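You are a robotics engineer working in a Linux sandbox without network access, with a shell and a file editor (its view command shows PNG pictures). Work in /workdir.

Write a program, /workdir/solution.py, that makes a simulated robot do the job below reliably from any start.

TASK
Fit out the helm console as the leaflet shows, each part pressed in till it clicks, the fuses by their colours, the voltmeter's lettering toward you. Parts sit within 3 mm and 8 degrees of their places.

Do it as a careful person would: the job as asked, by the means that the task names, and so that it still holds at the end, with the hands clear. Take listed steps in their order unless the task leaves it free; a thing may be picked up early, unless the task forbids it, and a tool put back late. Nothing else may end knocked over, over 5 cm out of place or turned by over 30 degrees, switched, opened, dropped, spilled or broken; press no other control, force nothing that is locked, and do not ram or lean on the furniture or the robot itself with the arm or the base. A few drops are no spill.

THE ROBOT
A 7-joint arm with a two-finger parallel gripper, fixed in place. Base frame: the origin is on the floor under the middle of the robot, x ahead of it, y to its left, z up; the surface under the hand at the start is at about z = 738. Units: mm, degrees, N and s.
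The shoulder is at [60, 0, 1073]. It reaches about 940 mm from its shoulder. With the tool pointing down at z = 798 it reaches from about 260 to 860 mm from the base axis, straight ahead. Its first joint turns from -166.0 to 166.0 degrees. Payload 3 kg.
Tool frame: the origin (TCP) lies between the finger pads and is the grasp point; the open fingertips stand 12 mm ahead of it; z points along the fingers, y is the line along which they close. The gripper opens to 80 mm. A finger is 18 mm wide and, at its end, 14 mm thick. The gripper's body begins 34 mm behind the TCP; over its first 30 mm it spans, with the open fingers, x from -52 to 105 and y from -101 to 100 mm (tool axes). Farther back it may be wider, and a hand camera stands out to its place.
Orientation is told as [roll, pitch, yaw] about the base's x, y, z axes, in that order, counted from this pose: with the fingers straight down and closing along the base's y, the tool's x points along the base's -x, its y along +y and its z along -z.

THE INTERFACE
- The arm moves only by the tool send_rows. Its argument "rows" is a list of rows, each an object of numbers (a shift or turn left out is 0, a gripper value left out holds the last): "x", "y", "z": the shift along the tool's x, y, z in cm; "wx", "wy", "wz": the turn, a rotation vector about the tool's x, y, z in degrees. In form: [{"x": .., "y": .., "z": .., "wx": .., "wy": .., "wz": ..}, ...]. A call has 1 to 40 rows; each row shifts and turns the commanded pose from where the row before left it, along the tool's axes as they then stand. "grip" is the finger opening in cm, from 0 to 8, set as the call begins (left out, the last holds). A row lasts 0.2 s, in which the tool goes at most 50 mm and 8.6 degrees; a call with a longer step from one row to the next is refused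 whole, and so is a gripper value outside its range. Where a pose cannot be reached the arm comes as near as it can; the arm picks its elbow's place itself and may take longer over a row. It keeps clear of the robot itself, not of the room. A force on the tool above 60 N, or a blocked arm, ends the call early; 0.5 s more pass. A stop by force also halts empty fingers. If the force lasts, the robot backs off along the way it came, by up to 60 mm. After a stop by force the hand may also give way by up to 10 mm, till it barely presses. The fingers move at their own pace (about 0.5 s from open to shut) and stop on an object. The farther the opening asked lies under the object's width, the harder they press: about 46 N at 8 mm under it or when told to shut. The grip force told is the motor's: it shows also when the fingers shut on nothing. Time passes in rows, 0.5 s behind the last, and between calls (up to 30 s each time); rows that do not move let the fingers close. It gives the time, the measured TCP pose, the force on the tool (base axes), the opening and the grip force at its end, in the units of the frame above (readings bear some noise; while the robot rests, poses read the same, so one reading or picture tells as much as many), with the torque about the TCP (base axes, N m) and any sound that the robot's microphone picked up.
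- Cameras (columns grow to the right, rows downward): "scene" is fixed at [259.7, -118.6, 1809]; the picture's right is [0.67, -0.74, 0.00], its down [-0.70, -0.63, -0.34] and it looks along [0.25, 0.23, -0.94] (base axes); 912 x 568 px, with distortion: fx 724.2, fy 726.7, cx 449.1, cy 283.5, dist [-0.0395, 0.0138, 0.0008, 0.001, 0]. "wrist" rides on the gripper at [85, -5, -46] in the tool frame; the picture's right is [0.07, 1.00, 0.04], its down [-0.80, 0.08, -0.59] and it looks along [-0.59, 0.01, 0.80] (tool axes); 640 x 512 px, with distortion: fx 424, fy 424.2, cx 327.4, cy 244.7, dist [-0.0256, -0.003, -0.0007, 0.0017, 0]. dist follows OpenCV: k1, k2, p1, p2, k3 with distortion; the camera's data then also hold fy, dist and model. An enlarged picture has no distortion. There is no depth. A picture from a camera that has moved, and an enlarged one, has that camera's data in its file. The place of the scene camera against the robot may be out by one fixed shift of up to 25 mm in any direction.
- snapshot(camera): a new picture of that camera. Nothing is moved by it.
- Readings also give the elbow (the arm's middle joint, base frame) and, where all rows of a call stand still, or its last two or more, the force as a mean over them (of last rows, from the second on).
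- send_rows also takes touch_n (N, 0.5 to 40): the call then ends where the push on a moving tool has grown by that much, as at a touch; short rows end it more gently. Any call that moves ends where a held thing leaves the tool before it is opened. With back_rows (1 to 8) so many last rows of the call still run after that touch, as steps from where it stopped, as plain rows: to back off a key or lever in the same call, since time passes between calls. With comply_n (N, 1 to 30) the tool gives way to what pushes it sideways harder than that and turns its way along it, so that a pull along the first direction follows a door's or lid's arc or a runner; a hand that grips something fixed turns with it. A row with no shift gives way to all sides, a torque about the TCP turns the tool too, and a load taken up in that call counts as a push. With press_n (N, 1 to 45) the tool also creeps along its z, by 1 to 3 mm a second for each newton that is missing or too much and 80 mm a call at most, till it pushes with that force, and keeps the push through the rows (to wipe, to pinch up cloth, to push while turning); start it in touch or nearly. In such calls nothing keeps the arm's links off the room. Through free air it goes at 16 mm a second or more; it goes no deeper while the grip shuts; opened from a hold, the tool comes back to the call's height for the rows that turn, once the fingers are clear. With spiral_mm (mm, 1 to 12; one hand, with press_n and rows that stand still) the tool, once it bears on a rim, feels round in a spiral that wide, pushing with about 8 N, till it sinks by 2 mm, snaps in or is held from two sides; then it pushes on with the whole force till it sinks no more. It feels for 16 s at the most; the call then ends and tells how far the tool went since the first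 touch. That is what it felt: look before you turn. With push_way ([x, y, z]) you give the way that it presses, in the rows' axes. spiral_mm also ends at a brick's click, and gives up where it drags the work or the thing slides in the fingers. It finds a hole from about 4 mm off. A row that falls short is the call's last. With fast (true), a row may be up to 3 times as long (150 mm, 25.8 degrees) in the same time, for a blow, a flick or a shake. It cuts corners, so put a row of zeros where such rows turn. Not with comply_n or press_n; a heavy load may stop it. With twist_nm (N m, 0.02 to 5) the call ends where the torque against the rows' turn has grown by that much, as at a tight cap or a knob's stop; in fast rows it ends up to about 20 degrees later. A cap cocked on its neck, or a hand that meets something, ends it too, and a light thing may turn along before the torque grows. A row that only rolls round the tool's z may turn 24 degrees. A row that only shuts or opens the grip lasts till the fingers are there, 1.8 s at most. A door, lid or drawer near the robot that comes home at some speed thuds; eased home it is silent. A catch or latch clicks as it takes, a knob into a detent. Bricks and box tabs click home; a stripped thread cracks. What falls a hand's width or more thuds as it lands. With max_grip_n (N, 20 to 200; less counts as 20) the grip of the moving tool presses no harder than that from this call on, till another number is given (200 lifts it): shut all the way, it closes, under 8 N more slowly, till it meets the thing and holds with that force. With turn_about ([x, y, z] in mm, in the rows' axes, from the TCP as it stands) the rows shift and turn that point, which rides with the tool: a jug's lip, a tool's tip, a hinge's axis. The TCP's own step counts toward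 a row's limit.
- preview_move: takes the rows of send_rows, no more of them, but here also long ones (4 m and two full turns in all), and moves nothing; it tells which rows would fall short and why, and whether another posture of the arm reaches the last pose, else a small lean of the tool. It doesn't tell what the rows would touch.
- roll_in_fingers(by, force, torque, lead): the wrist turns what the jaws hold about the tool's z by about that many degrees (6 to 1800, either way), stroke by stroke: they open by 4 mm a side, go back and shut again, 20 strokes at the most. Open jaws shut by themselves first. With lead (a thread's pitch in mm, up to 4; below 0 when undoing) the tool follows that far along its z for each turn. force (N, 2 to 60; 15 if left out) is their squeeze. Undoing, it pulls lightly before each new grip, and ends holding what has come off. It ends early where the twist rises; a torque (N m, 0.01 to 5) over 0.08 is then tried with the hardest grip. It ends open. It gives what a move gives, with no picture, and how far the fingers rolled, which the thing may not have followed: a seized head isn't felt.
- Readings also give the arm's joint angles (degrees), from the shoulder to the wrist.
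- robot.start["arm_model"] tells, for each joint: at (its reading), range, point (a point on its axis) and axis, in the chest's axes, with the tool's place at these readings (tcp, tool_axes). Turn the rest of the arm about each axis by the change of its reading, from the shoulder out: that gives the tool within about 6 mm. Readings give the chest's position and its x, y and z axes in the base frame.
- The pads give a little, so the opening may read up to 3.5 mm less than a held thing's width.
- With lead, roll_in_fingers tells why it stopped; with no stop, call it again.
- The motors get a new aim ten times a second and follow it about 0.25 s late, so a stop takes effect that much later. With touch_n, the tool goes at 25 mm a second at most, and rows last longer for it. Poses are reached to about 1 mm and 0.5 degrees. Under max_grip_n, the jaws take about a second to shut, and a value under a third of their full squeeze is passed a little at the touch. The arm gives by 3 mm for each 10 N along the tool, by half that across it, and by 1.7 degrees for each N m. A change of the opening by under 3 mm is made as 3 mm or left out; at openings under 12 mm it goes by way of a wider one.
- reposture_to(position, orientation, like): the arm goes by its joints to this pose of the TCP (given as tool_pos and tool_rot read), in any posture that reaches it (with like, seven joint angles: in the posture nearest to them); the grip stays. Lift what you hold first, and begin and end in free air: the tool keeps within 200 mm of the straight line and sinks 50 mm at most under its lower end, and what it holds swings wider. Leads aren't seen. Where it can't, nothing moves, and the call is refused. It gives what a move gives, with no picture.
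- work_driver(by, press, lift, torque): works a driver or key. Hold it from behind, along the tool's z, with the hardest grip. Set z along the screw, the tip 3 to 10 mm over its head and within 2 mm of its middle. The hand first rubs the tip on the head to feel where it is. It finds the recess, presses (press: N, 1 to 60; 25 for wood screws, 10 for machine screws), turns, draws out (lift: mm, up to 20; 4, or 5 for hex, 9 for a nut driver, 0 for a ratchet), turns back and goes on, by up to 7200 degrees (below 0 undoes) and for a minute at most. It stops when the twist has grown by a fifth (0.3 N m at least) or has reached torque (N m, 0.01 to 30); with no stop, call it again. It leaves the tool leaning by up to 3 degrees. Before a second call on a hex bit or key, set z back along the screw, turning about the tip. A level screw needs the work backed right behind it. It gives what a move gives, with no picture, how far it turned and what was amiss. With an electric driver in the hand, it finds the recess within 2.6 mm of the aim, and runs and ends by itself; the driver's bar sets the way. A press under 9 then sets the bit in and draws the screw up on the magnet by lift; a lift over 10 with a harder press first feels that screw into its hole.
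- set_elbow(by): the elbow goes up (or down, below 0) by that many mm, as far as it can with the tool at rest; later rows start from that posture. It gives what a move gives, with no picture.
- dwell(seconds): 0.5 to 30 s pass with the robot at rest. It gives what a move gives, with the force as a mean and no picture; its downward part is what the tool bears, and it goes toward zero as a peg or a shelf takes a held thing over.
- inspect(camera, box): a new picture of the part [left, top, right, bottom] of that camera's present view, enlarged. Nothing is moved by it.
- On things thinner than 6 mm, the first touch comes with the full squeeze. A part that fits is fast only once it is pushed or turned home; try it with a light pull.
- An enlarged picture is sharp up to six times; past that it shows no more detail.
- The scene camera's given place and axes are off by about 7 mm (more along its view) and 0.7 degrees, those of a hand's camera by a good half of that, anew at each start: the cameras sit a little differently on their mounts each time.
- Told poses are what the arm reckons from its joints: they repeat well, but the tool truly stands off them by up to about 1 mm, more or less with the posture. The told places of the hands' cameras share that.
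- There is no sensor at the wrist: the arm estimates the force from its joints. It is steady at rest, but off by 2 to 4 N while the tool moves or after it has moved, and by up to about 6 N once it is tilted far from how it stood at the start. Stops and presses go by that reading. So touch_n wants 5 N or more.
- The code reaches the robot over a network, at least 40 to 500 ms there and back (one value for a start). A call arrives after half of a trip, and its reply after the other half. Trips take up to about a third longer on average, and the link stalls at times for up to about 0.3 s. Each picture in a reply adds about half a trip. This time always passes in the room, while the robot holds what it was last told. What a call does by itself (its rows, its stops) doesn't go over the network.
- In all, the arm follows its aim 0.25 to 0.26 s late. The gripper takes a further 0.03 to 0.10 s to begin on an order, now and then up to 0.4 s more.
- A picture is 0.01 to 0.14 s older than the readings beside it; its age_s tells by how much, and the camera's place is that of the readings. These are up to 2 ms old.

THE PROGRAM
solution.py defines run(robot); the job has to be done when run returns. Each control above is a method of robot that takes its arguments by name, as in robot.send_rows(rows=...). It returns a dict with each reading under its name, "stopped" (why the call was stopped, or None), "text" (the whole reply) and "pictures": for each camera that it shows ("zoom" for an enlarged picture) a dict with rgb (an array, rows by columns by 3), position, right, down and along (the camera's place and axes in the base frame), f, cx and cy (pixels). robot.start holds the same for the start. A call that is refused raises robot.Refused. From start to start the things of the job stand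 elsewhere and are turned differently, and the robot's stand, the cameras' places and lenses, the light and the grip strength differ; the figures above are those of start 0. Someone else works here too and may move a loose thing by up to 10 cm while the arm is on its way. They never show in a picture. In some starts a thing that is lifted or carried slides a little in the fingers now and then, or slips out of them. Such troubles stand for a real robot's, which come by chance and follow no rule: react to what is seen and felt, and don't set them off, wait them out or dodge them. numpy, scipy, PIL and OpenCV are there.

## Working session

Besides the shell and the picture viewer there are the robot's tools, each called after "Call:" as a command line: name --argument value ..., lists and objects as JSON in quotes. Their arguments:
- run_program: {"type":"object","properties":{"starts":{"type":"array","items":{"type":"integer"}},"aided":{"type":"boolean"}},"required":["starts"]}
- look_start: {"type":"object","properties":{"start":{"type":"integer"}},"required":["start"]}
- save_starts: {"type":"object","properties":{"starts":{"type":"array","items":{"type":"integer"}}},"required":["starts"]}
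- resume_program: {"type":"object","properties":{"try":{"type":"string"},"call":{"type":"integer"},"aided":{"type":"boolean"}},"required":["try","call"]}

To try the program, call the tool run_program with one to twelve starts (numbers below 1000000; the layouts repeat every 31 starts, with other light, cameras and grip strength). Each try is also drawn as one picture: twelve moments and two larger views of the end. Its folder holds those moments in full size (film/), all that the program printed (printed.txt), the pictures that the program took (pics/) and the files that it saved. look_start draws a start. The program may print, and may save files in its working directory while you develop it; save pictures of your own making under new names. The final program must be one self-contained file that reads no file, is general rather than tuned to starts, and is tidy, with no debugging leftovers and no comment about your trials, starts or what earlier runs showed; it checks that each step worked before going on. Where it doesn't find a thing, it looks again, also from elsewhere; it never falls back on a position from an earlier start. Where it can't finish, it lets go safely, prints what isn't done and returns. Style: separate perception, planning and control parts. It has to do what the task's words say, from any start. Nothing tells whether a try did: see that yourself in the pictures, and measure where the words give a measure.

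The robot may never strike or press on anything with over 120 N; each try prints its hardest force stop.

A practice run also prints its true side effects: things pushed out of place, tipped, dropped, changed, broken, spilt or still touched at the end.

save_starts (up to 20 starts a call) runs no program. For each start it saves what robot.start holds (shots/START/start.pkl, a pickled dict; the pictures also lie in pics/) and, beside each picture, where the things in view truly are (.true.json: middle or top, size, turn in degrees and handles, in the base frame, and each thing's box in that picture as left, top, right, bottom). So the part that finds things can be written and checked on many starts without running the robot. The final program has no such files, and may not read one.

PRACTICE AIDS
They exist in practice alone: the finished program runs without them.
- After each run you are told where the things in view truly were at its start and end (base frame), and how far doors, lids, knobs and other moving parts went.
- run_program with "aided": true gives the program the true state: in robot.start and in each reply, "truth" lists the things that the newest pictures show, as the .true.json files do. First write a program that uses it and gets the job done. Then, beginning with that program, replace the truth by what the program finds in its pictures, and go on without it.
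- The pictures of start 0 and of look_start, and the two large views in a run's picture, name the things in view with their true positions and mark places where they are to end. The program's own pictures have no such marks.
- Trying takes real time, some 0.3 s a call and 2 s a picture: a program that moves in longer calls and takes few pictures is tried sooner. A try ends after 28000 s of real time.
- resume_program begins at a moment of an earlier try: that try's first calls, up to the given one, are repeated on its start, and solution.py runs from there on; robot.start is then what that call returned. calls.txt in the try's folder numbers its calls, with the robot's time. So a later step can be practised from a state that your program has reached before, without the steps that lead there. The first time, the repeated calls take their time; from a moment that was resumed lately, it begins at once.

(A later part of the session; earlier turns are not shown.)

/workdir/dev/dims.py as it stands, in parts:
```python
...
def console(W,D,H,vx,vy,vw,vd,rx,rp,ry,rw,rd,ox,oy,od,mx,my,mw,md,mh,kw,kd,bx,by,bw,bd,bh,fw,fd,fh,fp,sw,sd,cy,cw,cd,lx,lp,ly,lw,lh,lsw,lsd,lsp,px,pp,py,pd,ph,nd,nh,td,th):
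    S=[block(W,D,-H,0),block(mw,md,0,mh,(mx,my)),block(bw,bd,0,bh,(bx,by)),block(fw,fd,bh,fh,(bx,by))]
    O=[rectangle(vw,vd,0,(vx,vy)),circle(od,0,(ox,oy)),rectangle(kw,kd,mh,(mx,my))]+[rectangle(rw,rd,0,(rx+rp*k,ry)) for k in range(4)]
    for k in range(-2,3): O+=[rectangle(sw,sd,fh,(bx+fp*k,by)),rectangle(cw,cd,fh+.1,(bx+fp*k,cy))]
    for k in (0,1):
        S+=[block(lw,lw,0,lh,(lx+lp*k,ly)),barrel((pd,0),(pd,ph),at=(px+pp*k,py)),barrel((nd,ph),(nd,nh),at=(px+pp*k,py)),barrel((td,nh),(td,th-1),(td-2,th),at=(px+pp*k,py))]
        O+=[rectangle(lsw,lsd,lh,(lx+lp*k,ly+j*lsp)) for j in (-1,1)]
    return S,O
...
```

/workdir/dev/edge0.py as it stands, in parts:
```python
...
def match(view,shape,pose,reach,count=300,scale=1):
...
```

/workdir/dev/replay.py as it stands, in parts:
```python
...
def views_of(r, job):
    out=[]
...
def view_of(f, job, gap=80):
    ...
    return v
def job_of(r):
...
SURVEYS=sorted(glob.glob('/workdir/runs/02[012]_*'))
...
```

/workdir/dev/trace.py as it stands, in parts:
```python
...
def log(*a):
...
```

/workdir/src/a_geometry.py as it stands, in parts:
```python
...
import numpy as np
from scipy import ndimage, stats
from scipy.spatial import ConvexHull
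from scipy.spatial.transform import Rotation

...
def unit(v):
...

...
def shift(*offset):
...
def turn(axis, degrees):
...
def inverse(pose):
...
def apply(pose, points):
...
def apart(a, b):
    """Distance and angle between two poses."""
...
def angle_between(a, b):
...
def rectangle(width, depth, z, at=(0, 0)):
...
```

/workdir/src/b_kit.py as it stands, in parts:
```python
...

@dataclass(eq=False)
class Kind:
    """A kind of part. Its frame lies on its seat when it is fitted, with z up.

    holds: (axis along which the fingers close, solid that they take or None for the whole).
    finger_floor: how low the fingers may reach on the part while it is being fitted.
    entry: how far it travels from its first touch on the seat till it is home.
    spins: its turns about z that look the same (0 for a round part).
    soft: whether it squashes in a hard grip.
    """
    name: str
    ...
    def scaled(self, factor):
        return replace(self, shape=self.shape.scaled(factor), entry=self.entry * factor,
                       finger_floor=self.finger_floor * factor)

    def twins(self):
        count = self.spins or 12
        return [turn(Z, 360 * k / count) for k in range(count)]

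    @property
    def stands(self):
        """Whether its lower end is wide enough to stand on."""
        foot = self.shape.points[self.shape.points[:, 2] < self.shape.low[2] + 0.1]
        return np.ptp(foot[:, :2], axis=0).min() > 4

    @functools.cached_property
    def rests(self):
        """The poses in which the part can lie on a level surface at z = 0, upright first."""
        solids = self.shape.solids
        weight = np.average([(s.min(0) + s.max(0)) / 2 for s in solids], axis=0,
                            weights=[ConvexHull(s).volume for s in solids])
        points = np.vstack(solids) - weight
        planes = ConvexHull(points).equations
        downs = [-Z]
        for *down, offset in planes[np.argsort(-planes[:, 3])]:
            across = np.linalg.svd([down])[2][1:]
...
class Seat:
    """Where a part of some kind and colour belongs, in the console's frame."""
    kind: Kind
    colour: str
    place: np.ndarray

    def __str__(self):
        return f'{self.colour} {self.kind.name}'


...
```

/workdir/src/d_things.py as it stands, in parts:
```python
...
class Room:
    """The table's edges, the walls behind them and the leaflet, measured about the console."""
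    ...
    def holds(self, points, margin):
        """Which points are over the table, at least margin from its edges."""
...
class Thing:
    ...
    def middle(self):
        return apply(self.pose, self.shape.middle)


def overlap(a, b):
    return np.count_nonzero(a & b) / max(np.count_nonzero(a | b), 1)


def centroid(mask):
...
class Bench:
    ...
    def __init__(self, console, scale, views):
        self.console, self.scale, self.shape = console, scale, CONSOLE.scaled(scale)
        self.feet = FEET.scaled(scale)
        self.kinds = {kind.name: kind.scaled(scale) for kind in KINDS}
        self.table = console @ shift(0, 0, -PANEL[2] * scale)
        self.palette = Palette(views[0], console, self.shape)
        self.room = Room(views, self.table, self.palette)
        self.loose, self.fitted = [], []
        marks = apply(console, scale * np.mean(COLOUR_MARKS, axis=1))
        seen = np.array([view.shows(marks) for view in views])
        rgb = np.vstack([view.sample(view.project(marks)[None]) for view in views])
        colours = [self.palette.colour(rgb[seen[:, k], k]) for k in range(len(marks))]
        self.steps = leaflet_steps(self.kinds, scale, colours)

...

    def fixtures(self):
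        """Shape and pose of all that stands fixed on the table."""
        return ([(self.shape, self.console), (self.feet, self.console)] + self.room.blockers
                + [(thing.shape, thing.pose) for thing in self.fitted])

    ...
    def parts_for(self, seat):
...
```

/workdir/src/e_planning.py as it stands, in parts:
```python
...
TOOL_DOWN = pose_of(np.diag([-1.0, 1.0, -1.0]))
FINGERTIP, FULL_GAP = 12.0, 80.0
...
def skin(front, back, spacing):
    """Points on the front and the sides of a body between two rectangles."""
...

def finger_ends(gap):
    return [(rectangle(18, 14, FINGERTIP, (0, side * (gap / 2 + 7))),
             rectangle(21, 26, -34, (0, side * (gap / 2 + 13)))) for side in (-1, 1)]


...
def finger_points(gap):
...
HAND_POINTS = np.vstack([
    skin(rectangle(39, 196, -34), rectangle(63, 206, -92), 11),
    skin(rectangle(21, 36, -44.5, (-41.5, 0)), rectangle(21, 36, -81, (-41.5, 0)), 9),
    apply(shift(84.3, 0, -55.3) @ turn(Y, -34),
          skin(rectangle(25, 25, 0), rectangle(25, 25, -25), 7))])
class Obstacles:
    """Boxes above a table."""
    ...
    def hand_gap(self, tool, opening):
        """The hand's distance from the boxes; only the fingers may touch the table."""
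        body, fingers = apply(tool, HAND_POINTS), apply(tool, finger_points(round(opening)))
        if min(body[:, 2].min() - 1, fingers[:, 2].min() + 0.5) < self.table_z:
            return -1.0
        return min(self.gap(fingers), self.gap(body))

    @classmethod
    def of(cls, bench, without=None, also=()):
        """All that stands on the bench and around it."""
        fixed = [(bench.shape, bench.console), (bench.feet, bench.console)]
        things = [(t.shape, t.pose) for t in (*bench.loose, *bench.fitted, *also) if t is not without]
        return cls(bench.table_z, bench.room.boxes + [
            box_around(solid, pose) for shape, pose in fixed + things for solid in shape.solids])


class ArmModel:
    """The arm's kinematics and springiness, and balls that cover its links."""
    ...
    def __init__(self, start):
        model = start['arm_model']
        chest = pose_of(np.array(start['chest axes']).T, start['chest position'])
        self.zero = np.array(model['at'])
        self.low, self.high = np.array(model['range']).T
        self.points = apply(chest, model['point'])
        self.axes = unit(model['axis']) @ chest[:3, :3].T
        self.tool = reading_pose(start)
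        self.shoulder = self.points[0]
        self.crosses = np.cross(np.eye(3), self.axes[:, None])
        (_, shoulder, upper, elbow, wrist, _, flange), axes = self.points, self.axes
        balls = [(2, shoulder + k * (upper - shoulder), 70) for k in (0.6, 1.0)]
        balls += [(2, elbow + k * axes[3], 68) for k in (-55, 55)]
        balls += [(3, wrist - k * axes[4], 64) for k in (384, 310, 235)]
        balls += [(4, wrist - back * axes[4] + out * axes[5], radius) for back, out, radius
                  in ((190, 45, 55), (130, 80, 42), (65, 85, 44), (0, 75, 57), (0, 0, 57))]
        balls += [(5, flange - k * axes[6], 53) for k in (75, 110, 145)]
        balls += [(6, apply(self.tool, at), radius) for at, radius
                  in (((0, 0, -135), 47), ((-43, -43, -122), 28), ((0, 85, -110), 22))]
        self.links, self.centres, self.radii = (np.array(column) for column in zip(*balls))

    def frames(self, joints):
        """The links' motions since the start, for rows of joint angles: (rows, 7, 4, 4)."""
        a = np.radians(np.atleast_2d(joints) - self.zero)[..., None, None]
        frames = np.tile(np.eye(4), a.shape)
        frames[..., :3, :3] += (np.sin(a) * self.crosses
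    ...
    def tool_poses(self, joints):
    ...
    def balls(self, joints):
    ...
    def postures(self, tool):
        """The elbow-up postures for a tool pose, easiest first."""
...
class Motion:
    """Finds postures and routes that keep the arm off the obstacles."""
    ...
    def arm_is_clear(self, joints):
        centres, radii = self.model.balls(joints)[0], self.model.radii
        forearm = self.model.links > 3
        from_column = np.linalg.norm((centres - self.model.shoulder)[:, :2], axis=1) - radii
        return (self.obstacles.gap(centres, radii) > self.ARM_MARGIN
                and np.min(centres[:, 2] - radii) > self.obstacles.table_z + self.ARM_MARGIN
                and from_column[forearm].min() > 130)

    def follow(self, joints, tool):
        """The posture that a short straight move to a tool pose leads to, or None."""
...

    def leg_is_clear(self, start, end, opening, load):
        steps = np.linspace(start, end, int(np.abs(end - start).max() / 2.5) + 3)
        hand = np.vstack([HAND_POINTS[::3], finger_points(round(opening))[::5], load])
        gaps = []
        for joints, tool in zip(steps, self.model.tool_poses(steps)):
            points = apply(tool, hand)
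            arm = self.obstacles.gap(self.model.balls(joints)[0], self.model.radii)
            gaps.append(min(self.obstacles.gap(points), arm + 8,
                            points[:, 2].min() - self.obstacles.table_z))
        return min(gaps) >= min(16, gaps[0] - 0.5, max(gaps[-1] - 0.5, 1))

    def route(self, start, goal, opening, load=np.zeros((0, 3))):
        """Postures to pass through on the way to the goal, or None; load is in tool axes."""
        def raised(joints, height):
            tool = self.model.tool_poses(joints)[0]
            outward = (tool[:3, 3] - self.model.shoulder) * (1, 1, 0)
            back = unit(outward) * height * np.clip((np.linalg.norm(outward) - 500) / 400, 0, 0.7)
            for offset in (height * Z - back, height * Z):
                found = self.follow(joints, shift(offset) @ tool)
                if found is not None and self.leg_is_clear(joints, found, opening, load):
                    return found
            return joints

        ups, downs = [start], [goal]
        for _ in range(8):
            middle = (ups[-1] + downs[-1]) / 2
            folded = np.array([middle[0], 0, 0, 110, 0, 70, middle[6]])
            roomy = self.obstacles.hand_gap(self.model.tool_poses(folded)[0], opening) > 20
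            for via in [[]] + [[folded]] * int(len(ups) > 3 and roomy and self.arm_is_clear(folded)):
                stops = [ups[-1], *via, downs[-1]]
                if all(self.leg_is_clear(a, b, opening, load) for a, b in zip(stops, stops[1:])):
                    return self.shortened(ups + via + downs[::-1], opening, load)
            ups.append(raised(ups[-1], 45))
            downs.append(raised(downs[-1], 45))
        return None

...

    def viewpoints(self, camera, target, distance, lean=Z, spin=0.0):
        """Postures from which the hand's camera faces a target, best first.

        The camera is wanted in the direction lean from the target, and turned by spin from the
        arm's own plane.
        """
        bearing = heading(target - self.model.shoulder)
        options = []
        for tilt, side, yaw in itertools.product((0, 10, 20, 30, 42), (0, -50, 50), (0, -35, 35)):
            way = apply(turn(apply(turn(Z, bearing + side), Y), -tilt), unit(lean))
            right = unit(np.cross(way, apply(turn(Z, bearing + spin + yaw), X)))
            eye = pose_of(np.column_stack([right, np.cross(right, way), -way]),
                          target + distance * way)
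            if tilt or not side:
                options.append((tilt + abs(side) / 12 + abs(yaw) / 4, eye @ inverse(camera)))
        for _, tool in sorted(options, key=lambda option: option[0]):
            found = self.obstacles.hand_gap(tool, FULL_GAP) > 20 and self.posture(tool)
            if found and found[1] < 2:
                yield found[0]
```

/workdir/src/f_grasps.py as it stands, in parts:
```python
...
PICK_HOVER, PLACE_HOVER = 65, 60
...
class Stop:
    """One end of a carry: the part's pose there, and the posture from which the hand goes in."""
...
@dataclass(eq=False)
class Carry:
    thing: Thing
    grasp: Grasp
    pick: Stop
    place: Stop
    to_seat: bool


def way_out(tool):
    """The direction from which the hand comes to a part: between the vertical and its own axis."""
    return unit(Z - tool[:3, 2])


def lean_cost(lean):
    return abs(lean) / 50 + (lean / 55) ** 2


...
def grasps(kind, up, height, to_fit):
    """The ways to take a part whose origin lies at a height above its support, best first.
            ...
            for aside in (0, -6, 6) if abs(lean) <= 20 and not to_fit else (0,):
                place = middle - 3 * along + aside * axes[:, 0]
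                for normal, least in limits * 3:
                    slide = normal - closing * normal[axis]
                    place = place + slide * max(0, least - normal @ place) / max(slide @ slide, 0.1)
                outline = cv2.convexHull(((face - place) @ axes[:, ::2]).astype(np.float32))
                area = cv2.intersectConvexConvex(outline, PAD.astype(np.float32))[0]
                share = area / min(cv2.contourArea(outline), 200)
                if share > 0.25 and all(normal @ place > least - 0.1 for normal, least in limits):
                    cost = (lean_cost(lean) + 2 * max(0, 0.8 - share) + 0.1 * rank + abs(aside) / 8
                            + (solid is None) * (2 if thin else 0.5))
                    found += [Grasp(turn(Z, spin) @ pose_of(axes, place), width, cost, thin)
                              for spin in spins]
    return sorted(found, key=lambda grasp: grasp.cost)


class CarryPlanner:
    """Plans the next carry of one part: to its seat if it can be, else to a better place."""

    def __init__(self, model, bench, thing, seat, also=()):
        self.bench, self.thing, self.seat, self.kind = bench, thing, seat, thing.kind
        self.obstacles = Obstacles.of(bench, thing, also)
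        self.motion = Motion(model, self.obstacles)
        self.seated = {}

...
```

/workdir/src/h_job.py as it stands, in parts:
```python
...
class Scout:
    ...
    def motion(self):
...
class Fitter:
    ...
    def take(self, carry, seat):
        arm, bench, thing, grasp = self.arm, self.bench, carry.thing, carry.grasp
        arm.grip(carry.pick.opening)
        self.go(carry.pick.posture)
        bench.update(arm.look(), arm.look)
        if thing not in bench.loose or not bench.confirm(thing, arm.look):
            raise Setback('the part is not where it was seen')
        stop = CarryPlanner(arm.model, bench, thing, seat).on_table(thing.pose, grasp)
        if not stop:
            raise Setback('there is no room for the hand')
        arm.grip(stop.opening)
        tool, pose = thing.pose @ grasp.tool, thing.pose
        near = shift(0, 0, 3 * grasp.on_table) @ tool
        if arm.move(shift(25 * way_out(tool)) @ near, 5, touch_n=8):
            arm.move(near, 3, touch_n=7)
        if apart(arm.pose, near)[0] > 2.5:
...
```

View /workdir/start0/pics/000_scene.png

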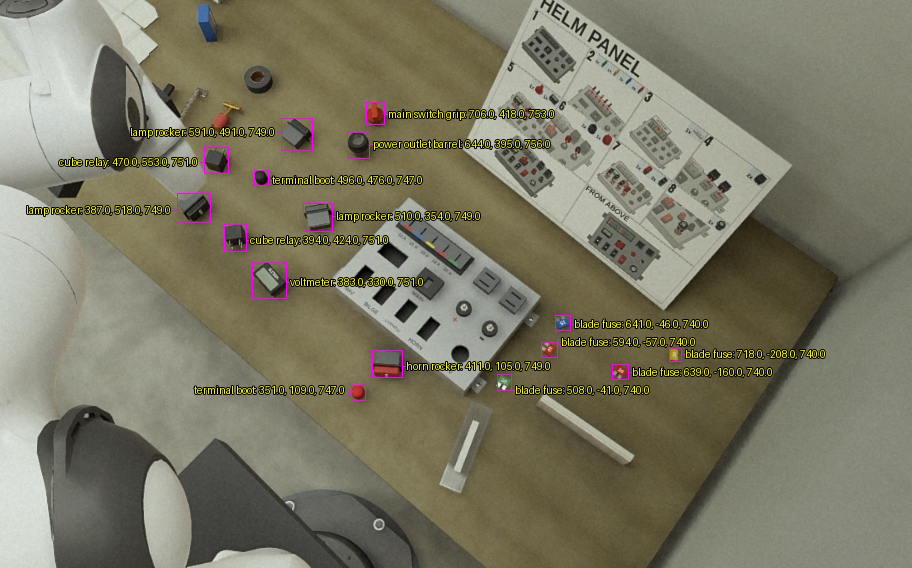

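```bash
cd /workdir && cp -r src /tmp/src_backup1 && python3 - <<'E'
import re
p='src/e_planning.py'; s=open(p).read()
a=s.index("    def route(self, start, goal"); b=s.index("    def viewpoints(")
s=s[:a]+'''    def _raised(self, joints):
        """Postures with the tool lifted straight up, or up and towards the robot."""
        tool = self.model.tool_poses(joints)[0]
        inward = unit((self.model.shoulder - tool[:3, 3]) * (1, 1, 0))
        for way in (Z, Z + 0.7 * inward):
            found = joints
            for height in (45, 90, 150, 240):
                found = self.follow(found, shift(height * way) @ tool)
                if found is None:
                    break
                yield found

    def _hubs(self, start, goal):
        """Postures with the tool pointing down near the robot, where it has room to turn."""
        foot = shift(self.model.shoulder[:2], self.obstacles.table_z)
        for reach, height in ((450, 150), (400, 330)):
            for hub in self.model.postures(foot @ shift(reach, 0, height) @ TOOL_DOWN)[:1]:
                for first, last in itertools.product(np.linspace(start, goal, 3), repeat=2):
                    yield np.hstack([first[0], hub[1:6], last[6]])

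    def route(self, start, goal, opening, load):
        """Postures to pass through on the way to the goal, or None; load is in tool axes."""
        if self.leg_is_clear(start, goal, opening, load):
            return [goal]
        vias = [via for via in (*self._raised(start), *self._raised(goal), *self._hubs(start, goal))
                if self.clearance(via, opening, load) > 8]
        stops = np.array([start, goal, *vias])
        lengths = np.linalg.norm((stops[:, None] - stops) * (1, 1, 1, 1, 0.5, 0.5, 0.3), axis=2) + 15
        is_clear = functools.cache(lambda a, b: self.leg_is_clear(stops[a], stops[b], opening, load))
        while (onward := dijkstra(lengths, indices=1, return_predecessors=True)[1])[0] >= 0:
            path = [0]
            while path[-1] != 1 and is_clear(path[-1], onward[path[-1]]):
                path.append(onward[path[-1]])
            if path[-1] == 1:
                return list(stops[path[1:]])
            lengths[onward[path[-1]], path[-1]] = np.inf
        return None

'''+s[b:]
a=s.index("    def leg_is_clear("); b=s.index("    def _raised(")
s=s[:a]+'''    def clearance(self, joints, opening, load):
        """How far the arm, the hand and its load are from everything."""
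        hand = np.vstack([HAND_POINTS[::3], finger_points(round(opening))[::5], load])
        points = apply(self.model.tool_poses(joints)[0], hand)
        return min(self.obstacles.gap(points), points[:, 2].min() - self.obstacles.table_z,
                   self.obstacles.gap(self.model.balls(joints)[0], self.model.radii) + 8)

    def leg_is_clear(self, start, end, opening, load):
        needed = min(16, self.clearance(start, opening, load) - 0.5,
                     max(self.clearance(end, opening, load) - 0.5, 1))
        steps = np.linspace(start, end, int(np.abs(end - start).max() / 2.5) + 3)
        return not self.model.was_refused(end) and all(
            self.clearance(joints, opening, load) >= needed for joints in steps[1:])

'''+s[b:]
s=s.replace("""                and from_column[forearm].min() > 130)""","""                and from_column[forearm].min() > 130 and not self.model.was_refused(joints))""")
s=s.replace("""        self.links, self.centres, self.radii = (np.array(column) for column in zip(*balls))
""","""        self.links, self.centres, self.radii = (np.array(column) for column in zip(*balls))
        self.refused = []       # postures to which the robot would not go

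    def was_refused(self, joints):
        return any(np.abs(joints - other).max() < 6 for other in self.refused)
""")
s=s.replace('''def finger_ends(gap):''','''def box_skin(shape, spacing):
    """Points on the box around a shape."""
    size = shape.high - shape.low
    return skin(*(rectangle(*size[:2], end[2]) for end in (shape.low, shape.high)), spacing)


def finger_ends(gap):''')
s=s.replace('''    def of(cls, bench, without=None, also=()):''','''    def of(cls, bench, without=None):''').replace("(*bench.loose, *bench.fitted, *also)","bench.loose + bench.fitted")
s=s.replace('''        return min(self.gap(fingers), self.gap(body))
''','''        return min(self.gap(fingers), self.gap(body))

    def swept_gap(self, tool, opening, offset, least):
        """The hand's least distance on a straight shift; it stops at the first one under least."""
        gap = np.inf
        for share in np.linspace(0, 1, int(np.linalg.norm(offset) / 15) + 2):
            gap = min(gap, self.hand_gap(shift(share * offset) @ tool, opening))
            if gap < least:
                break
        return gap
''')
open(p,'w').write(s)

p='src/a_geometry.py'; s=open(p).read()
s=s.replace("from scipy import ndimage, stats\n","from scipy import ndimage\nfrom scipy.sparse.csgraph import dijkstra\n")
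open(p,'w').write(s)

p='src/b_kit.py'; s=open(p).read()
s=s.replace('''    place: np.ndarray

    def __str__''','''    place: np.ndarray
    part: 'Thing' = None    # what has been set into it
    done: bool = False      # whether that is pressed home

    def __str__''')
open(p,'w').write(s)

p='src/d_things.py'; s=open(p).read()
s=s.replace("        self.loose, self.fitted = [], []\n","        self.loose = []\n")
s=s.replace('''    def fixtures(self):''','''    @property
    def seats(self):
        return [seat for step in self.steps for seat in step]

    @property
    def fitted(self):
        return [seat.part for seat in self.seats if seat.part]

    def fixtures(self):''')
open(p,'w').write(s)

p='src/f_grasps.py'; s=open(p).read()
s=s.replace('''                if share > 0.25 and all(normal @ place > least - 0.1 for normal, least in limits):
                    cost = (lean_cost(lean) + 2 * max(0, 0.8 - share) + 0.1 * rank + abs(aside) / 8
                            + (solid is None) * (2 if thin else 0.5))''','''                if share > 0.17 and all(normal @ place > least - 0.1 for normal, least in limits):
                    cost = (lean_cost(lean) + 1.4 * max(0, np.log(0.8 / share)) + 0.1 * rank
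                            + abs(aside) / 8 + (solid is None) * (2 if thin else 0.5))''')
s=s.replace('''def way_out(tool):''','''@dataclass(eq=False)
class Drag:
    """Drawing a part over the table, under the shut fingertips."""
    tool: np.ndarray        # with the fingertips on the part
    posture: np.ndarray
    way: np.ndarray
    cost: float = 30.0


def way_out(tool):''')
s=s.replace('''class Carry:
    thing: Thing
    grasp: Grasp
    pick: Stop
    place: Stop
    to_seat: bool
''','''class Carry:
    grasp: Grasp
    pick: Stop
    place: Stop
    to_seat: bool
    cost: float             # of this carry and of all that is left to do with the part

    @property
    def tool(self):
        return self.pick.pose @ self.grasp.tool
''')
s=s.replace('''def lean_cost(lean):''','''def lean_of(tool):
    return angle_between(tool[:3, 2], -Z)


def lean_cost(lean):''')
a=s.index("class CarryPlanner:")
s=s[:a]+'''class PartPlanner:
    """Plans the next move of one part: to its seat if it can be, else to a better place.

    shunned: tool poses in which taking a part has failed.
    """

    REGRASP_COST = 1.5

    def __init__(self, model, bench, thing, seat, shunned=()):
        self.bench, self.thing, self.seat, self.kind = bench, thing, seat, thing.kind
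        self.obstacles = Obstacles.of(bench, thing)
        self.motion = Motion(model, self.obstacles)
        self.shunned, self.seated = shunned, {}

    def plan(self):
        """The cheapest carry, or a drag if the part cannot be taken where it lies; or None."""
        direct = self.straight_to_seat()
        carry = self.to_better_place(direct.cost if direct else np.inf) or direct
        return carry if carry and carry.pick.cost < 6 else self.drag() or carry

    def _distrust(self, tool):
        return 3 * sum(np.all(np.less(apart(tool, other), (15, 20))) for other in self.shunned)

    def _grasps(self, to_fit):
        pose, holder = self.thing.pose, self.thing.holder
        support = holder.points[:, 2].max() if holder else self.bench.table_z
        return grasps(self.kind, pose[2, :3], pose[2, 3] - support, to_fit)

    def on_table(self, pose, grasp, margin=2.0):
        """The stop for taking the part from a pose on the table, or leaving it there; or None."""
        tool = pose @ grasp.tool
        hover = PICK_HOVER * way_out(tool)
        for spare, least in ((12, 5), (7, margin)):
            gap = self.obstacles.swept_gap(tool, grasp.width + spare, hover, least)
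            if gap >= least:
                found = self.motion.posture(tool, hover)
                return found and Stop(pose, found[0], grasp.width + spare,
                                      found[1] + max(0, 10 - gap) / 4 + self._distrust(tool))
        return None

    def at_seat(self, grasp):
        """The stop for fitting the part in a grasp, or None."""
        if grasp not in self.seated:
            poses = [self.bench.console @ shift(self.seat.place) @ t for t in self.kind.twins()]
            stops = [self._seat_stop(pose, grasp) for pose in poses if lean_of(grasp.tool) < 65]
            self.seated[grasp] = min(filter(None, stops), key=lambda stop: stop.cost, default=None)
        return self.seated[grasp]

    def _seat_stop(self, pose, grasp):
        opening = grasp.width + 6
        for proud in np.linspace(0, 0.6 * self.kind.entry, 9):
            tool = shift(0, 0, proud) @ pose @ grasp.tool
            if all(self.obstacles.hand_gap(shift(0, 0, up) @ tool, opening) > margin
                   for up, margin in ((0, 0.6 if grasp.on_table else 1), (12, 2))):
                found = self.motion.posture(tool, (PLACE_HOVER - proud) * Z)
                cost = lean_cost(lean_of(tool)) + 0.5 * (proud > 0) + 2 * proud / self.kind.entry
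                return found and Stop(pose, found[0], opening, found[1] + cost, proud)
        return None

    def straight_to_seat(self):
        best, limit = None, np.inf
        for grasp in self._grasps(to_fit=True):
            pick = grasp.cost < limit and self.on_table(self.thing.pose, grasp)
            place = pick and grasp.cost + pick.cost < limit and self.at_seat(grasp)
            if place and grasp.cost + pick.cost + place.cost < limit:
                best = Carry(grasp, pick, place, True, grasp.cost + pick.cost + place.cost)
                limit = best.cost - 0.25
        return best

    def _layings(self, grasp, lyings):
        """The ways to lay the part on an open table from a grasp: (cost, pose, ways on)."""
        for (rest, ways_on), twin in itertools.product(lyings, (0, 180)[:self.kind.spins or 2]):
            pose = rest @ turn(Z, twin)
            tool = pose @ grasp.tool
            if abs(tool[2, 1]) < 0.2 and Obstacles(0, []).hand_gap(tool, grasp.width + 8) > 0:
                cost = grasp.cost + lean_cost(lean_of(tool)) + self.REGRASP_COST + ways_on[0][0]
                yield cost, pose, ways_on

    def _lyings(self):
        """The ways in which the part may be left lying, each with its cheapest ways on from
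        there: (cost, grasp) to fit it, or to turn it more nearly upright."""
        lyings = []
        for rest in sorted(self.kind.rests[not self.kind.stands:], key=lambda r: -r[2, 2]):
            fitting = filter(self.at_seat, grasps(self.kind, rest[2, :3], rest[2, 3], True))
            ways_on = [(g.cost + self.at_seat(g).cost, g) for g in itertools.islice(fitting, 8)]
            better = [lying for lying in lyings if lying[0][2, 2] > rest[2, 2] + 0.3]
            if better:
                ways_on += [(cost, g) for g in grasps(self.kind, rest[2, :3], rest[2, 3], False)
                            for cost, _, _ in self._layings(g, better)]
            if ways_on:
                lyings.append((rest, sorted(ways_on, key=lambda way: way[0])[:6]))
        return lyings

    def _free_spots(self):
        """Places on the table with room around them and within easy reach: (cost, point)."""
        bench, spots, chosen = self.bench, [], []
        ends = np.array([self.thing.middle, apply(bench.console, self.seat.place)])
        for x, y in itertools.product(*(np.arange(low + 80, high - 80, 25)
                                        for low, high in zip(bench.room.low, bench.room.high))):
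            spot = apply(bench.table, (x, y, 0))
            space = self.obstacles.gap(spot[None] + 2 * Z, cap=200) - self.kind.shape.radius
            reach = np.linalg.norm((spot - self.motion.model.shoulder)[:2])
            if space > 15 and 330 < reach < 700:
                detour = np.linalg.norm(ends - spot, axis=1).sum() - np.linalg.norm(np.diff(ends.T))
                spots.append((detour / 500 + max(0, 1 - space / 80) + ((reach - 500) / 300) ** 2, spot))
        for cost, spot in sorted(spots, key=lambda s: s[0]):
            if all(np.linalg.norm(spot - other) > 60 for _, other in chosen):
                chosen.append((cost, spot))
        return chosen

    def to_better_place(self, limit):
        """A carry that leaves the part where, and lying how, it is easier to fit; or None if
        none stays under a cost."""
        lyings, options = self._lyings() if limit > self.REGRASP_COST + 1 else [], []
        for grasp in self._grasps(to_fit=False):
            layings = [laying for laying in self._layings(grasp, lyings) if laying[0] < limit]
            if layings and (pick := self.on_table(self.thing.pose, grasp)):
                options += [(pick.cost + cost, grasp, pick, *laying) for cost, *laying in layings]
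        options.sort(key=lambda option: option[0])
        spots = self._free_spots() if options else []
        trials = sorted(((option[0] + spot[0] + 0.2 * rank, option, spot)
                         for rank, option in enumerate(options) for spot in spots),
                        key=lambda trial: trial[0])
        best = None
        for count, (_, option, (spot_cost, spot)) in enumerate(trials[:200]):
            option_cost, grasp, pick, lying, ways_on = option
            for yaw in range(0, 360, 20):
                pose, cost = shift(spot) @ turn(Z, yaw) @ lying, option_cost + spot_cost
                place = cost + 0.05 * count < limit and self.on_table(pose, grasp, margin=4)
                if place and cost + place.cost < limit:
                    cost += place.cost + min((toll - ways_on[0][0] + stop.cost for toll, g in ways_on
                                              if (stop := self.on_table(pose, g, margin=4))),
                                             default=np.inf)
                    if cost < limit:
                        best, limit = Carry(grasp, pick, place, False, cost), cost - 0.2
        return best

    def _touches(self):
        """Tool poses with the shut fingertips on top of the part, each with its hover posture."""
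        points, touches = self.thing.points, []
        top = points[points[:, 2] > points[:, 2].max() - 1.5]
        top = shift((top.min(0) + top.max(0))[:2] / 2, top[:, 2].max())
        for yaw, lean in itertools.product(range(0, 360, 15), (0, 15, -15, 30, -30, 45, -45)):
            tool = (top @ turn(Z, yaw) @ turn(Y, lean) @ shift(-9 * np.sign(lean), 0, FINGERTIP)
                    @ TOOL_DOWN)
            hover = PICK_HOVER * way_out(tool)
            gap = self.obstacles.swept_gap(tool, 0, hover, 2)
            if gap >= 2 and (found := self.motion.posture(tool, hover)):
                cost = lean_cost(lean) + found[1] + max(0, 10 - gap) / 4 + self._distrust(tool)
                touches.append((cost, tool, found[0]))
        return [touch[1:] for touch in sorted(touches, key=lambda touch: touch[0])]

    def _slides(self):
        """Clear shifts of the part over the table to where it can be taken, shortest first."""
        pose, options = self.thing.pose, self._grasps(to_fit=False)[:24]
        points = apply(pose, box_skin(self.kind.shape, 6))
        needed = min(self.obstacles.gap(points) - 0.3, 3)
        ways = [apply(turn(Z, yaw), X) for yaw in range(0, 360, 15)]
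        for length in (30, 60, 100, 160, 240):
            ways = [way for way in ways if self.bench.room.holds(points + length * way, 15).all()
                    and all(self.obstacles.gap(points + k * way) > needed for k in range(5, length, 5))]
            for way in sorted(ways, key=lambda w: -self.obstacles.gap(points + length * w, cap=200)):
                stops = (self.on_table(shift(length * way) @ pose, grasp) for grasp in options)
                if any(stop and stop.cost < 1 for stop in stops):
                    yield length * way

    def drag(self):
        touches = [] if self.thing.holder else self._touches()
        for way in self._slides() if touches else ():
            for tool, posture in touches:
                if (self.obstacles.swept_gap(tool, 0, way, 2) >= 2
                        and self.motion.follow(posture, shift(way) @ tool) is not None):
                    return Drag(tool, posture, way)
        return None
'''
open(p,'w').write(s)
p='src/d_things.py'; s=open(p).read()
s=s.replace('''        return apply(self.pose, self.shape.middle)

''','''        return apply(self.pose, self.shape.middle)

    @property
    def points(self):
        return apply(self.pose, self.shape.points)

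''',1)
open(p,'w').write(s)
E
cd dev; cat t36.py; cat > t34.py <<'E'
from replay import *
ArmModel.refused=[]
def fix_room(r,job):
    fs=[f for f in views_of(r,job) if 'wrist' in f]
    first=next(k for k,f in enumerate(views_of(r,job)) if 'zoom' in f)-1
    vs=[view_of(f,job) for f in fs[max(0,first-8):first]]
    job.bench.room=Room(vs,job.bench.table,job.bench.palette)
def dry(job,tag):
    b=job.bench; m=job.arm.model; o=[]; t0=time.time(); q=job.arm.joints; worst=0
    for seat in b.seats:
        if not b.parts_for(seat): continue
        s=seat.kind.name[:3]+':'
        for k in range(5):
            t=time.time()
            plans=[(c,t) for t in b.parts_for(seat) if (c:=PartPlanner(m,b,t,seat).plan())]
            worst=max(worst,time.time()-t)
            if not plans: th=b.parts_for(seat)[0]; s+='NONE%s'%apply(inverse(b.console),th.middle)[:2].round(); break
            c,th=min(plans,key=lambda p:p[0].cost)
            mo=Motion(m,Obstacles.of(b,th))
            if isinstance(c,Drag):
                if mo.route(q,c.posture,0,np.zeros((0,3))) is None: s+='NOWAY'
                q=c.posture; s+='DRAG%d/%d,'%(lean(c.tool),np.linalg.norm(c.way)); th.pose=shift(c.way)@th.pose; continue
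            for g,load in ((c.pick.posture,np.zeros((0,3))),(c.place.posture,apply(inverse(c.grasp.tool),box_skin(th.shape,15)))):
                R=mo.route(q,g,c.pick.opening,load)
                if R is None: s+='NOWAY'
                q=g
            s+='%d>%d'%(lean(c.tool),lean(c.place.pose@c.grasp.tool))
            if c.to_seat: s+=('p%.0f'%c.place.proud if c.place.proud else '')+('(%.0f,%.0f)'%(c.pick.cost,c.place.cost) if c.pick.cost>2.5 or c.place.cost>4 else ''); break
            s+=','; th.pose=c.place.pose; th.holder=None
        b.loose.remove(th); th.pose=b.console@shift(seat.place); seat.part=th; o.append(s)
    print(tag,round(time.time()-t0),round(worst),' '.join(o),flush=True)
if __name__=='__main__':
  for r in [x for x in SURVEYS if len(sys.argv)<3 or x[-3:] in sys.argv[2:]][slice(*eval(sys.argv[1]))]:
    job=job_of(r)
    if not job: continue
    fix_room(r,job); dry(job,r[-3:])
E
sed -i 's/CarryPlanner/PartPlanner/g' ../src/h_job.py trace.py
export OMP_NUM_THREADS=1 OPENBLAS_NUM_THREADS=1; (python3 t34.py 0,6,2 & python3 t34.py 1,6,2; wait)
```

```text
from replay import *
ims=[]
for r in SURVEYS:
    job=job_of(r)
    if not job: continue
    b=job.bench; fs=[f for f in views_of(r,job) if 'wrist' in f]
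    vs=[view_of(f,job) for f in fs[1:9]]
    room=Room(vs,b.table,b.palette) if len(sys.argv)>1 else b.room
    v=vs[6]; im=v.rgb.copy()
    for s,p in room.blockers:
        draw(im,v,s,p,n=1500); l=inverse(b.table)@p
        print(r[-3:],room.low,room.high,l[:2,3],round(heading(l[:3,0]),1),round(np.ptp(s.points[:,0])-6),round(b.scale,2),round(EdgeMatch(v,LEAFLET,p,0.6,240).agreement(0.25),2))
    cv2.putText(im,r[-3:],(5,40),0,1.5,(255,255,0),3); ims.append(im)
mont(ims,6,330)
124 55 7 fus:3>3,52>35p3 fus:0>0,52>35p3 fus:3>3,52>35p3 fus:10>10,52>35p3 fus:0>0,52>35p2 cov:10>10 rel:34>56 rel:28>62 swi:0>0 vol:0>0 boo:10>10 boo:0>0 roc:28>57 roc:40>45,0>0 roc:0>0,49>36,0>0 roc:0>0,40>45 out:0>0
125 65 9 fus:3>3,52>35p3 fus:34>53p4 fus:28>59p3 fus:0>0,28>59p3 fus:45>42p3(1,4) cov:DRAG30/29,28>28 rel:40>50 rel:0>0,28>62 swi:0>0 vol:0>0 boo:0>0 boo:0>0 roc:0>0,28>57 roc:10>10,34>51 roc:DRAG0/30,20>65,0>0 roc:49>36 out:0>0
127 48 5 fus:3>3,52>35p3 fus:0>0 fus:0>0,52>35p3 fus:10>10,52>35p3 fus:10>10,49>38p2 cov:0>0 rel:28>62 rel:28>62 swi:0>0 vol:0>0 boo:0>0 boo:0>0 roc:49>36 roc:0>0,49>36 roc:20>65,0>0 roc:34>51 out:0>0
126 81 8 fus:0>0,52>35p3 fus:3>3,52>35p3 fus:52>35p3 fus:0>0,52>35p3 fus:DRAG0/30,10>10,52>35p3 cov:0>0 rel:0>0,28>62 rel:0>0,28>62 swi:0>0 vol:0>0 boo:10>10 boo:0>0 roc:0>0,49>36 roc:0>0,49>36 roc:40>40,49>36,0>0 roc:0>0,49>36 out:0>0
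129 52 6 fus:0>0,52>35p3 fus:0>0,52>35p3 fus:0>0,52>35p3 fus:3>3,52>35p3 cov:0>0 rel:0>0 rel:40>50 swi:0>0 vol:0>0 boo:10>10 boo:0>0 roc:0>0,28>57 roc:10>10,49>36 roc:5>5,49>36,0>0 roc:11>11,40>45 out:0>0
128 68 11 fus:0>0,52>35p3 fus:0>0,52>35p2 fus:0>0,52>35p3 fus:3>3,52>35p3 fus:0>0,49>38p2 cov:DRAG0/30,0>0 rel:28>62 rel:0>0,28>62 swi:0>0 vol:0>0 boo:0>0 boo:10>10 roc:28>57 roc:0>0,34>51 roc:5>5,52>33,0>0 roc:DRAG45/100,20>20,34>51 out:0>0
```

```bash
cd /workdir/dev; export OMP_NUM_THREADS=1 OPENBLAS_NUM_THREADS=1; (python3 t34.py 6,99,2 > /tmp/a.txt 2>&1 & python3 t34.py 7,99,2 > /tmp/b.txt 2>&1 &) ; sleep 5; cd /workdir; grep -h -B1 -A3 press_n runs/019*/log.txt | head -30 | cut -c1-260; grep -n "push_way" dev/*.py /tmp/exp*.py | head; grep -h "left the tool" -B3 -A3 runs/*/log.txt | cut -c1-220 | head -20
```

```text
[117] TOUCH fuse [ 0.2 -0.  -3.5 -0.  -0.1  0.1]
[118]     send {'press_n': 8} [ 501.4 -100.9  743.7] F [0.4 0.8 0.1] gap 0.0 stopped in row 4: the force on the tool passed its limit at 60 N (the readings are from after the stop) 
[119]     send  [ 501.6 -100.6  803.5] F [-0.7  0.2 -2.4] gap 0.0  
[120]     repo  [ 536.4 -112.2  895.2] F [-0.9  0.5 -1.3] gap 0.0  
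[122] CONFIRM fuse False [0. 0. 0. 0. 0. 0.]
--
[126] TOUCH fuse [ 0.4 -0.4 -1.6 -0.  -0.1  0.2]
[127]     send {'press_n': 8} [ 588.5 -236.   750.3] F [-0.9 -4.8  7.1] gap 0.0  
[128]     send  [ 587.2 -234.5  806.5] F [-1.1  0.4 -0.8] gap 0.0  
[129]     repo  [ 617.6 -273.1  895. ] F [-0.2 -0.6 -0.7] gap 0.0  
[131] CONFIRM fuse False [0. 0. 0. 0. 0. 0.]
--
[135] TOUCH cover [ 0.4  0.5 -0.4 -0.1  0.1  0.1]
[136]     send {'press_n': 8} [ 683.6 -244.6  770.7] F [ 0.7 -3.8  6.8] gap 0.0  
[137]     send  [ 682.5 -242.7  825.2] F [-0.2 -0.9 -1. ] gap 0.0  
[138]     repo  [ 704.9 -270.6  899.2] F [ 0.1  0.6 -0.5] gap 0.0  
[140] CONFIRM cover False [0. 0. 0. 0. 0. 0.]
--
[146] TOUCH relay [-0.4 -0.  -0.3  0.3  0.  -0.1]
[147]     send {'press_n': 8} [337.4 354.3 771.5] F [ 1.6 -0.2  0.1] gap 0.0  
[148]     send  [337.4 354.5 831.3] F [-0.8  0.2 -1.8] gap 0.0  
[149]     repo  [428.4 392.4 895.6] F [-1.4  0.5 -0.4] gap 0.0  
[151] CONFIRM relay False [0. 0. 0. 0. 0. 0.]
--
[156] TOUCH rocker [ 0.1  0.5 -2.6  0.1 -0.4  0.1]
[157]     send {'press_n': 8} [322.1 505.4 764.9] F [-1.1 -5.2  8.9] gap 0.0  
[158]     send  [321.1 504.5 820.7] F [-1.4 -0.4 -3.1] gap 0.0  
[159]     repo  [357.7 498.1 895.4] F [-0.2  1.  -1.4] gap 0.0  
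[161] CONFIRM rocker False [0. 0. 0. 0. 0. 0.]
--
[96]     send  [246.3 592.1 805.8] F [-1.2 -1.  -1. ] gap 17.4  
[96] END take None
[96] BEGIN insert
[97]     repo  [513.2 212.6 821.6] F [ 1.9 -8.3  0. ] gap 0.0 the held thing left the tool 
[97] SETBACK the arm stopped on its way: the held thing left the tool; the commanded pose is now the measured one
[98]     send {'grip': 6.0} [509.2 220.7 821.1] F [-0.9 -0.4 -1.2] gap 59.8  
[99]     repo  [ 272.2  637.8 1045.7] F [-0.7 -0.9 -1. ] gap 59.8  
[100] PLAN red fuse [ 281.9 -194.4  -36.6] up [-1.  0.  0.] (False, 'w', 18, 'lean', 10, 10, 'cost', array([0.3, 0.2, 0. ]), 'proud', 0.0) 2.6 s
```

```bash
cd /workdir; grep -l "left the tool" runs/*/log.txt; head -3 runs/017*/calls.txt; python3 - <<'E'
import re,numpy as np,glob
r=glob.glob('/workdir/runs/014*')[0]
T={}
for l in open(r+'/calls.txt'):
    w=l.split(); 
    T[int(w[0])]=float(re.findall(r'[\d.]+',l)[1])
prev=None
for l in open(r+'/log.txt'):
    m=re.match(r'\[(\d+)\]\s+(repo|send).*?\[([^\[]*?)\] F',l)
    if not m: continue
    p=np.array([float(x) for x in m[3].split()]); n=int(m[1])
    if m[2]=='repo' and prev is not None and n+1 in T: print(n,round(np.linalg.norm(p-prev)),round(T[n]-T[n-1],1),round(T[n+1]-T[n],1),end=' | ')
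    prev=p
E
```

```text
runs/017_start3/log.txt
1 1.8 s reposture_to
2 3.4 s reposture_to
3 3.5 s snapshot
2 179 1.6 0.1 | 4 97 1.8 0.1 | 6 77 2.0 0.1 | 8 132 1.5 0.1 | 10 52 2.1 0.1 | 12 127 1.6 0.1 | 14 185 3.2 0.0 | 16 266 2.4 0.1 | 18 130 2.4 0.0 | 20 398 4.6 0.0 | 32 218 2.0 0.1 | 39 225 2.1 0.1 | 42 245 2.8 0.1 | 45 317 3.4 0.1 | 53 278 3.3 0.0 | 55 259 2.6 0.1 | 59 230 3.5 0.1 | 62 252 2.7 0.1 | 74 45 1.3 3.0 | 75 418 3.0 3.0 | 76 520 3.0 0.1 | 84 50 2.6 2.5 | 85 38 2.5 0.0 | 101 622 3.9 0.9 | 102 45 0.9 0.1 | 114 31 2.0 0.1 | 131 390 2.1 0.1 | 143 407 2.6 2.4 | 144 521 2.4 0.9 | 145 48 0.9 0.1 | 153 44 2.8 0.0 | 167 596 3.8 0.1 | 181 32 2.0 0.1 | 202 383 6.6 0.1 | 219 241 3.2 0.1 | 224 254 3.4 0.1 | 235 287 4.5 0.1 | 243 37 2.1 0.0 | 253 466 3.9 1.0 | 254 46 1.0 0.1 | 266 33 2.0 0.0 | 287 233 3.7 1.0 | 288 45 1.0 0.1 | 292 240 2.7 0.0 | 295 240 2.9 0.0 | 306 270 2.1 0.1 | 315 46 1.3 1.5 | 
```

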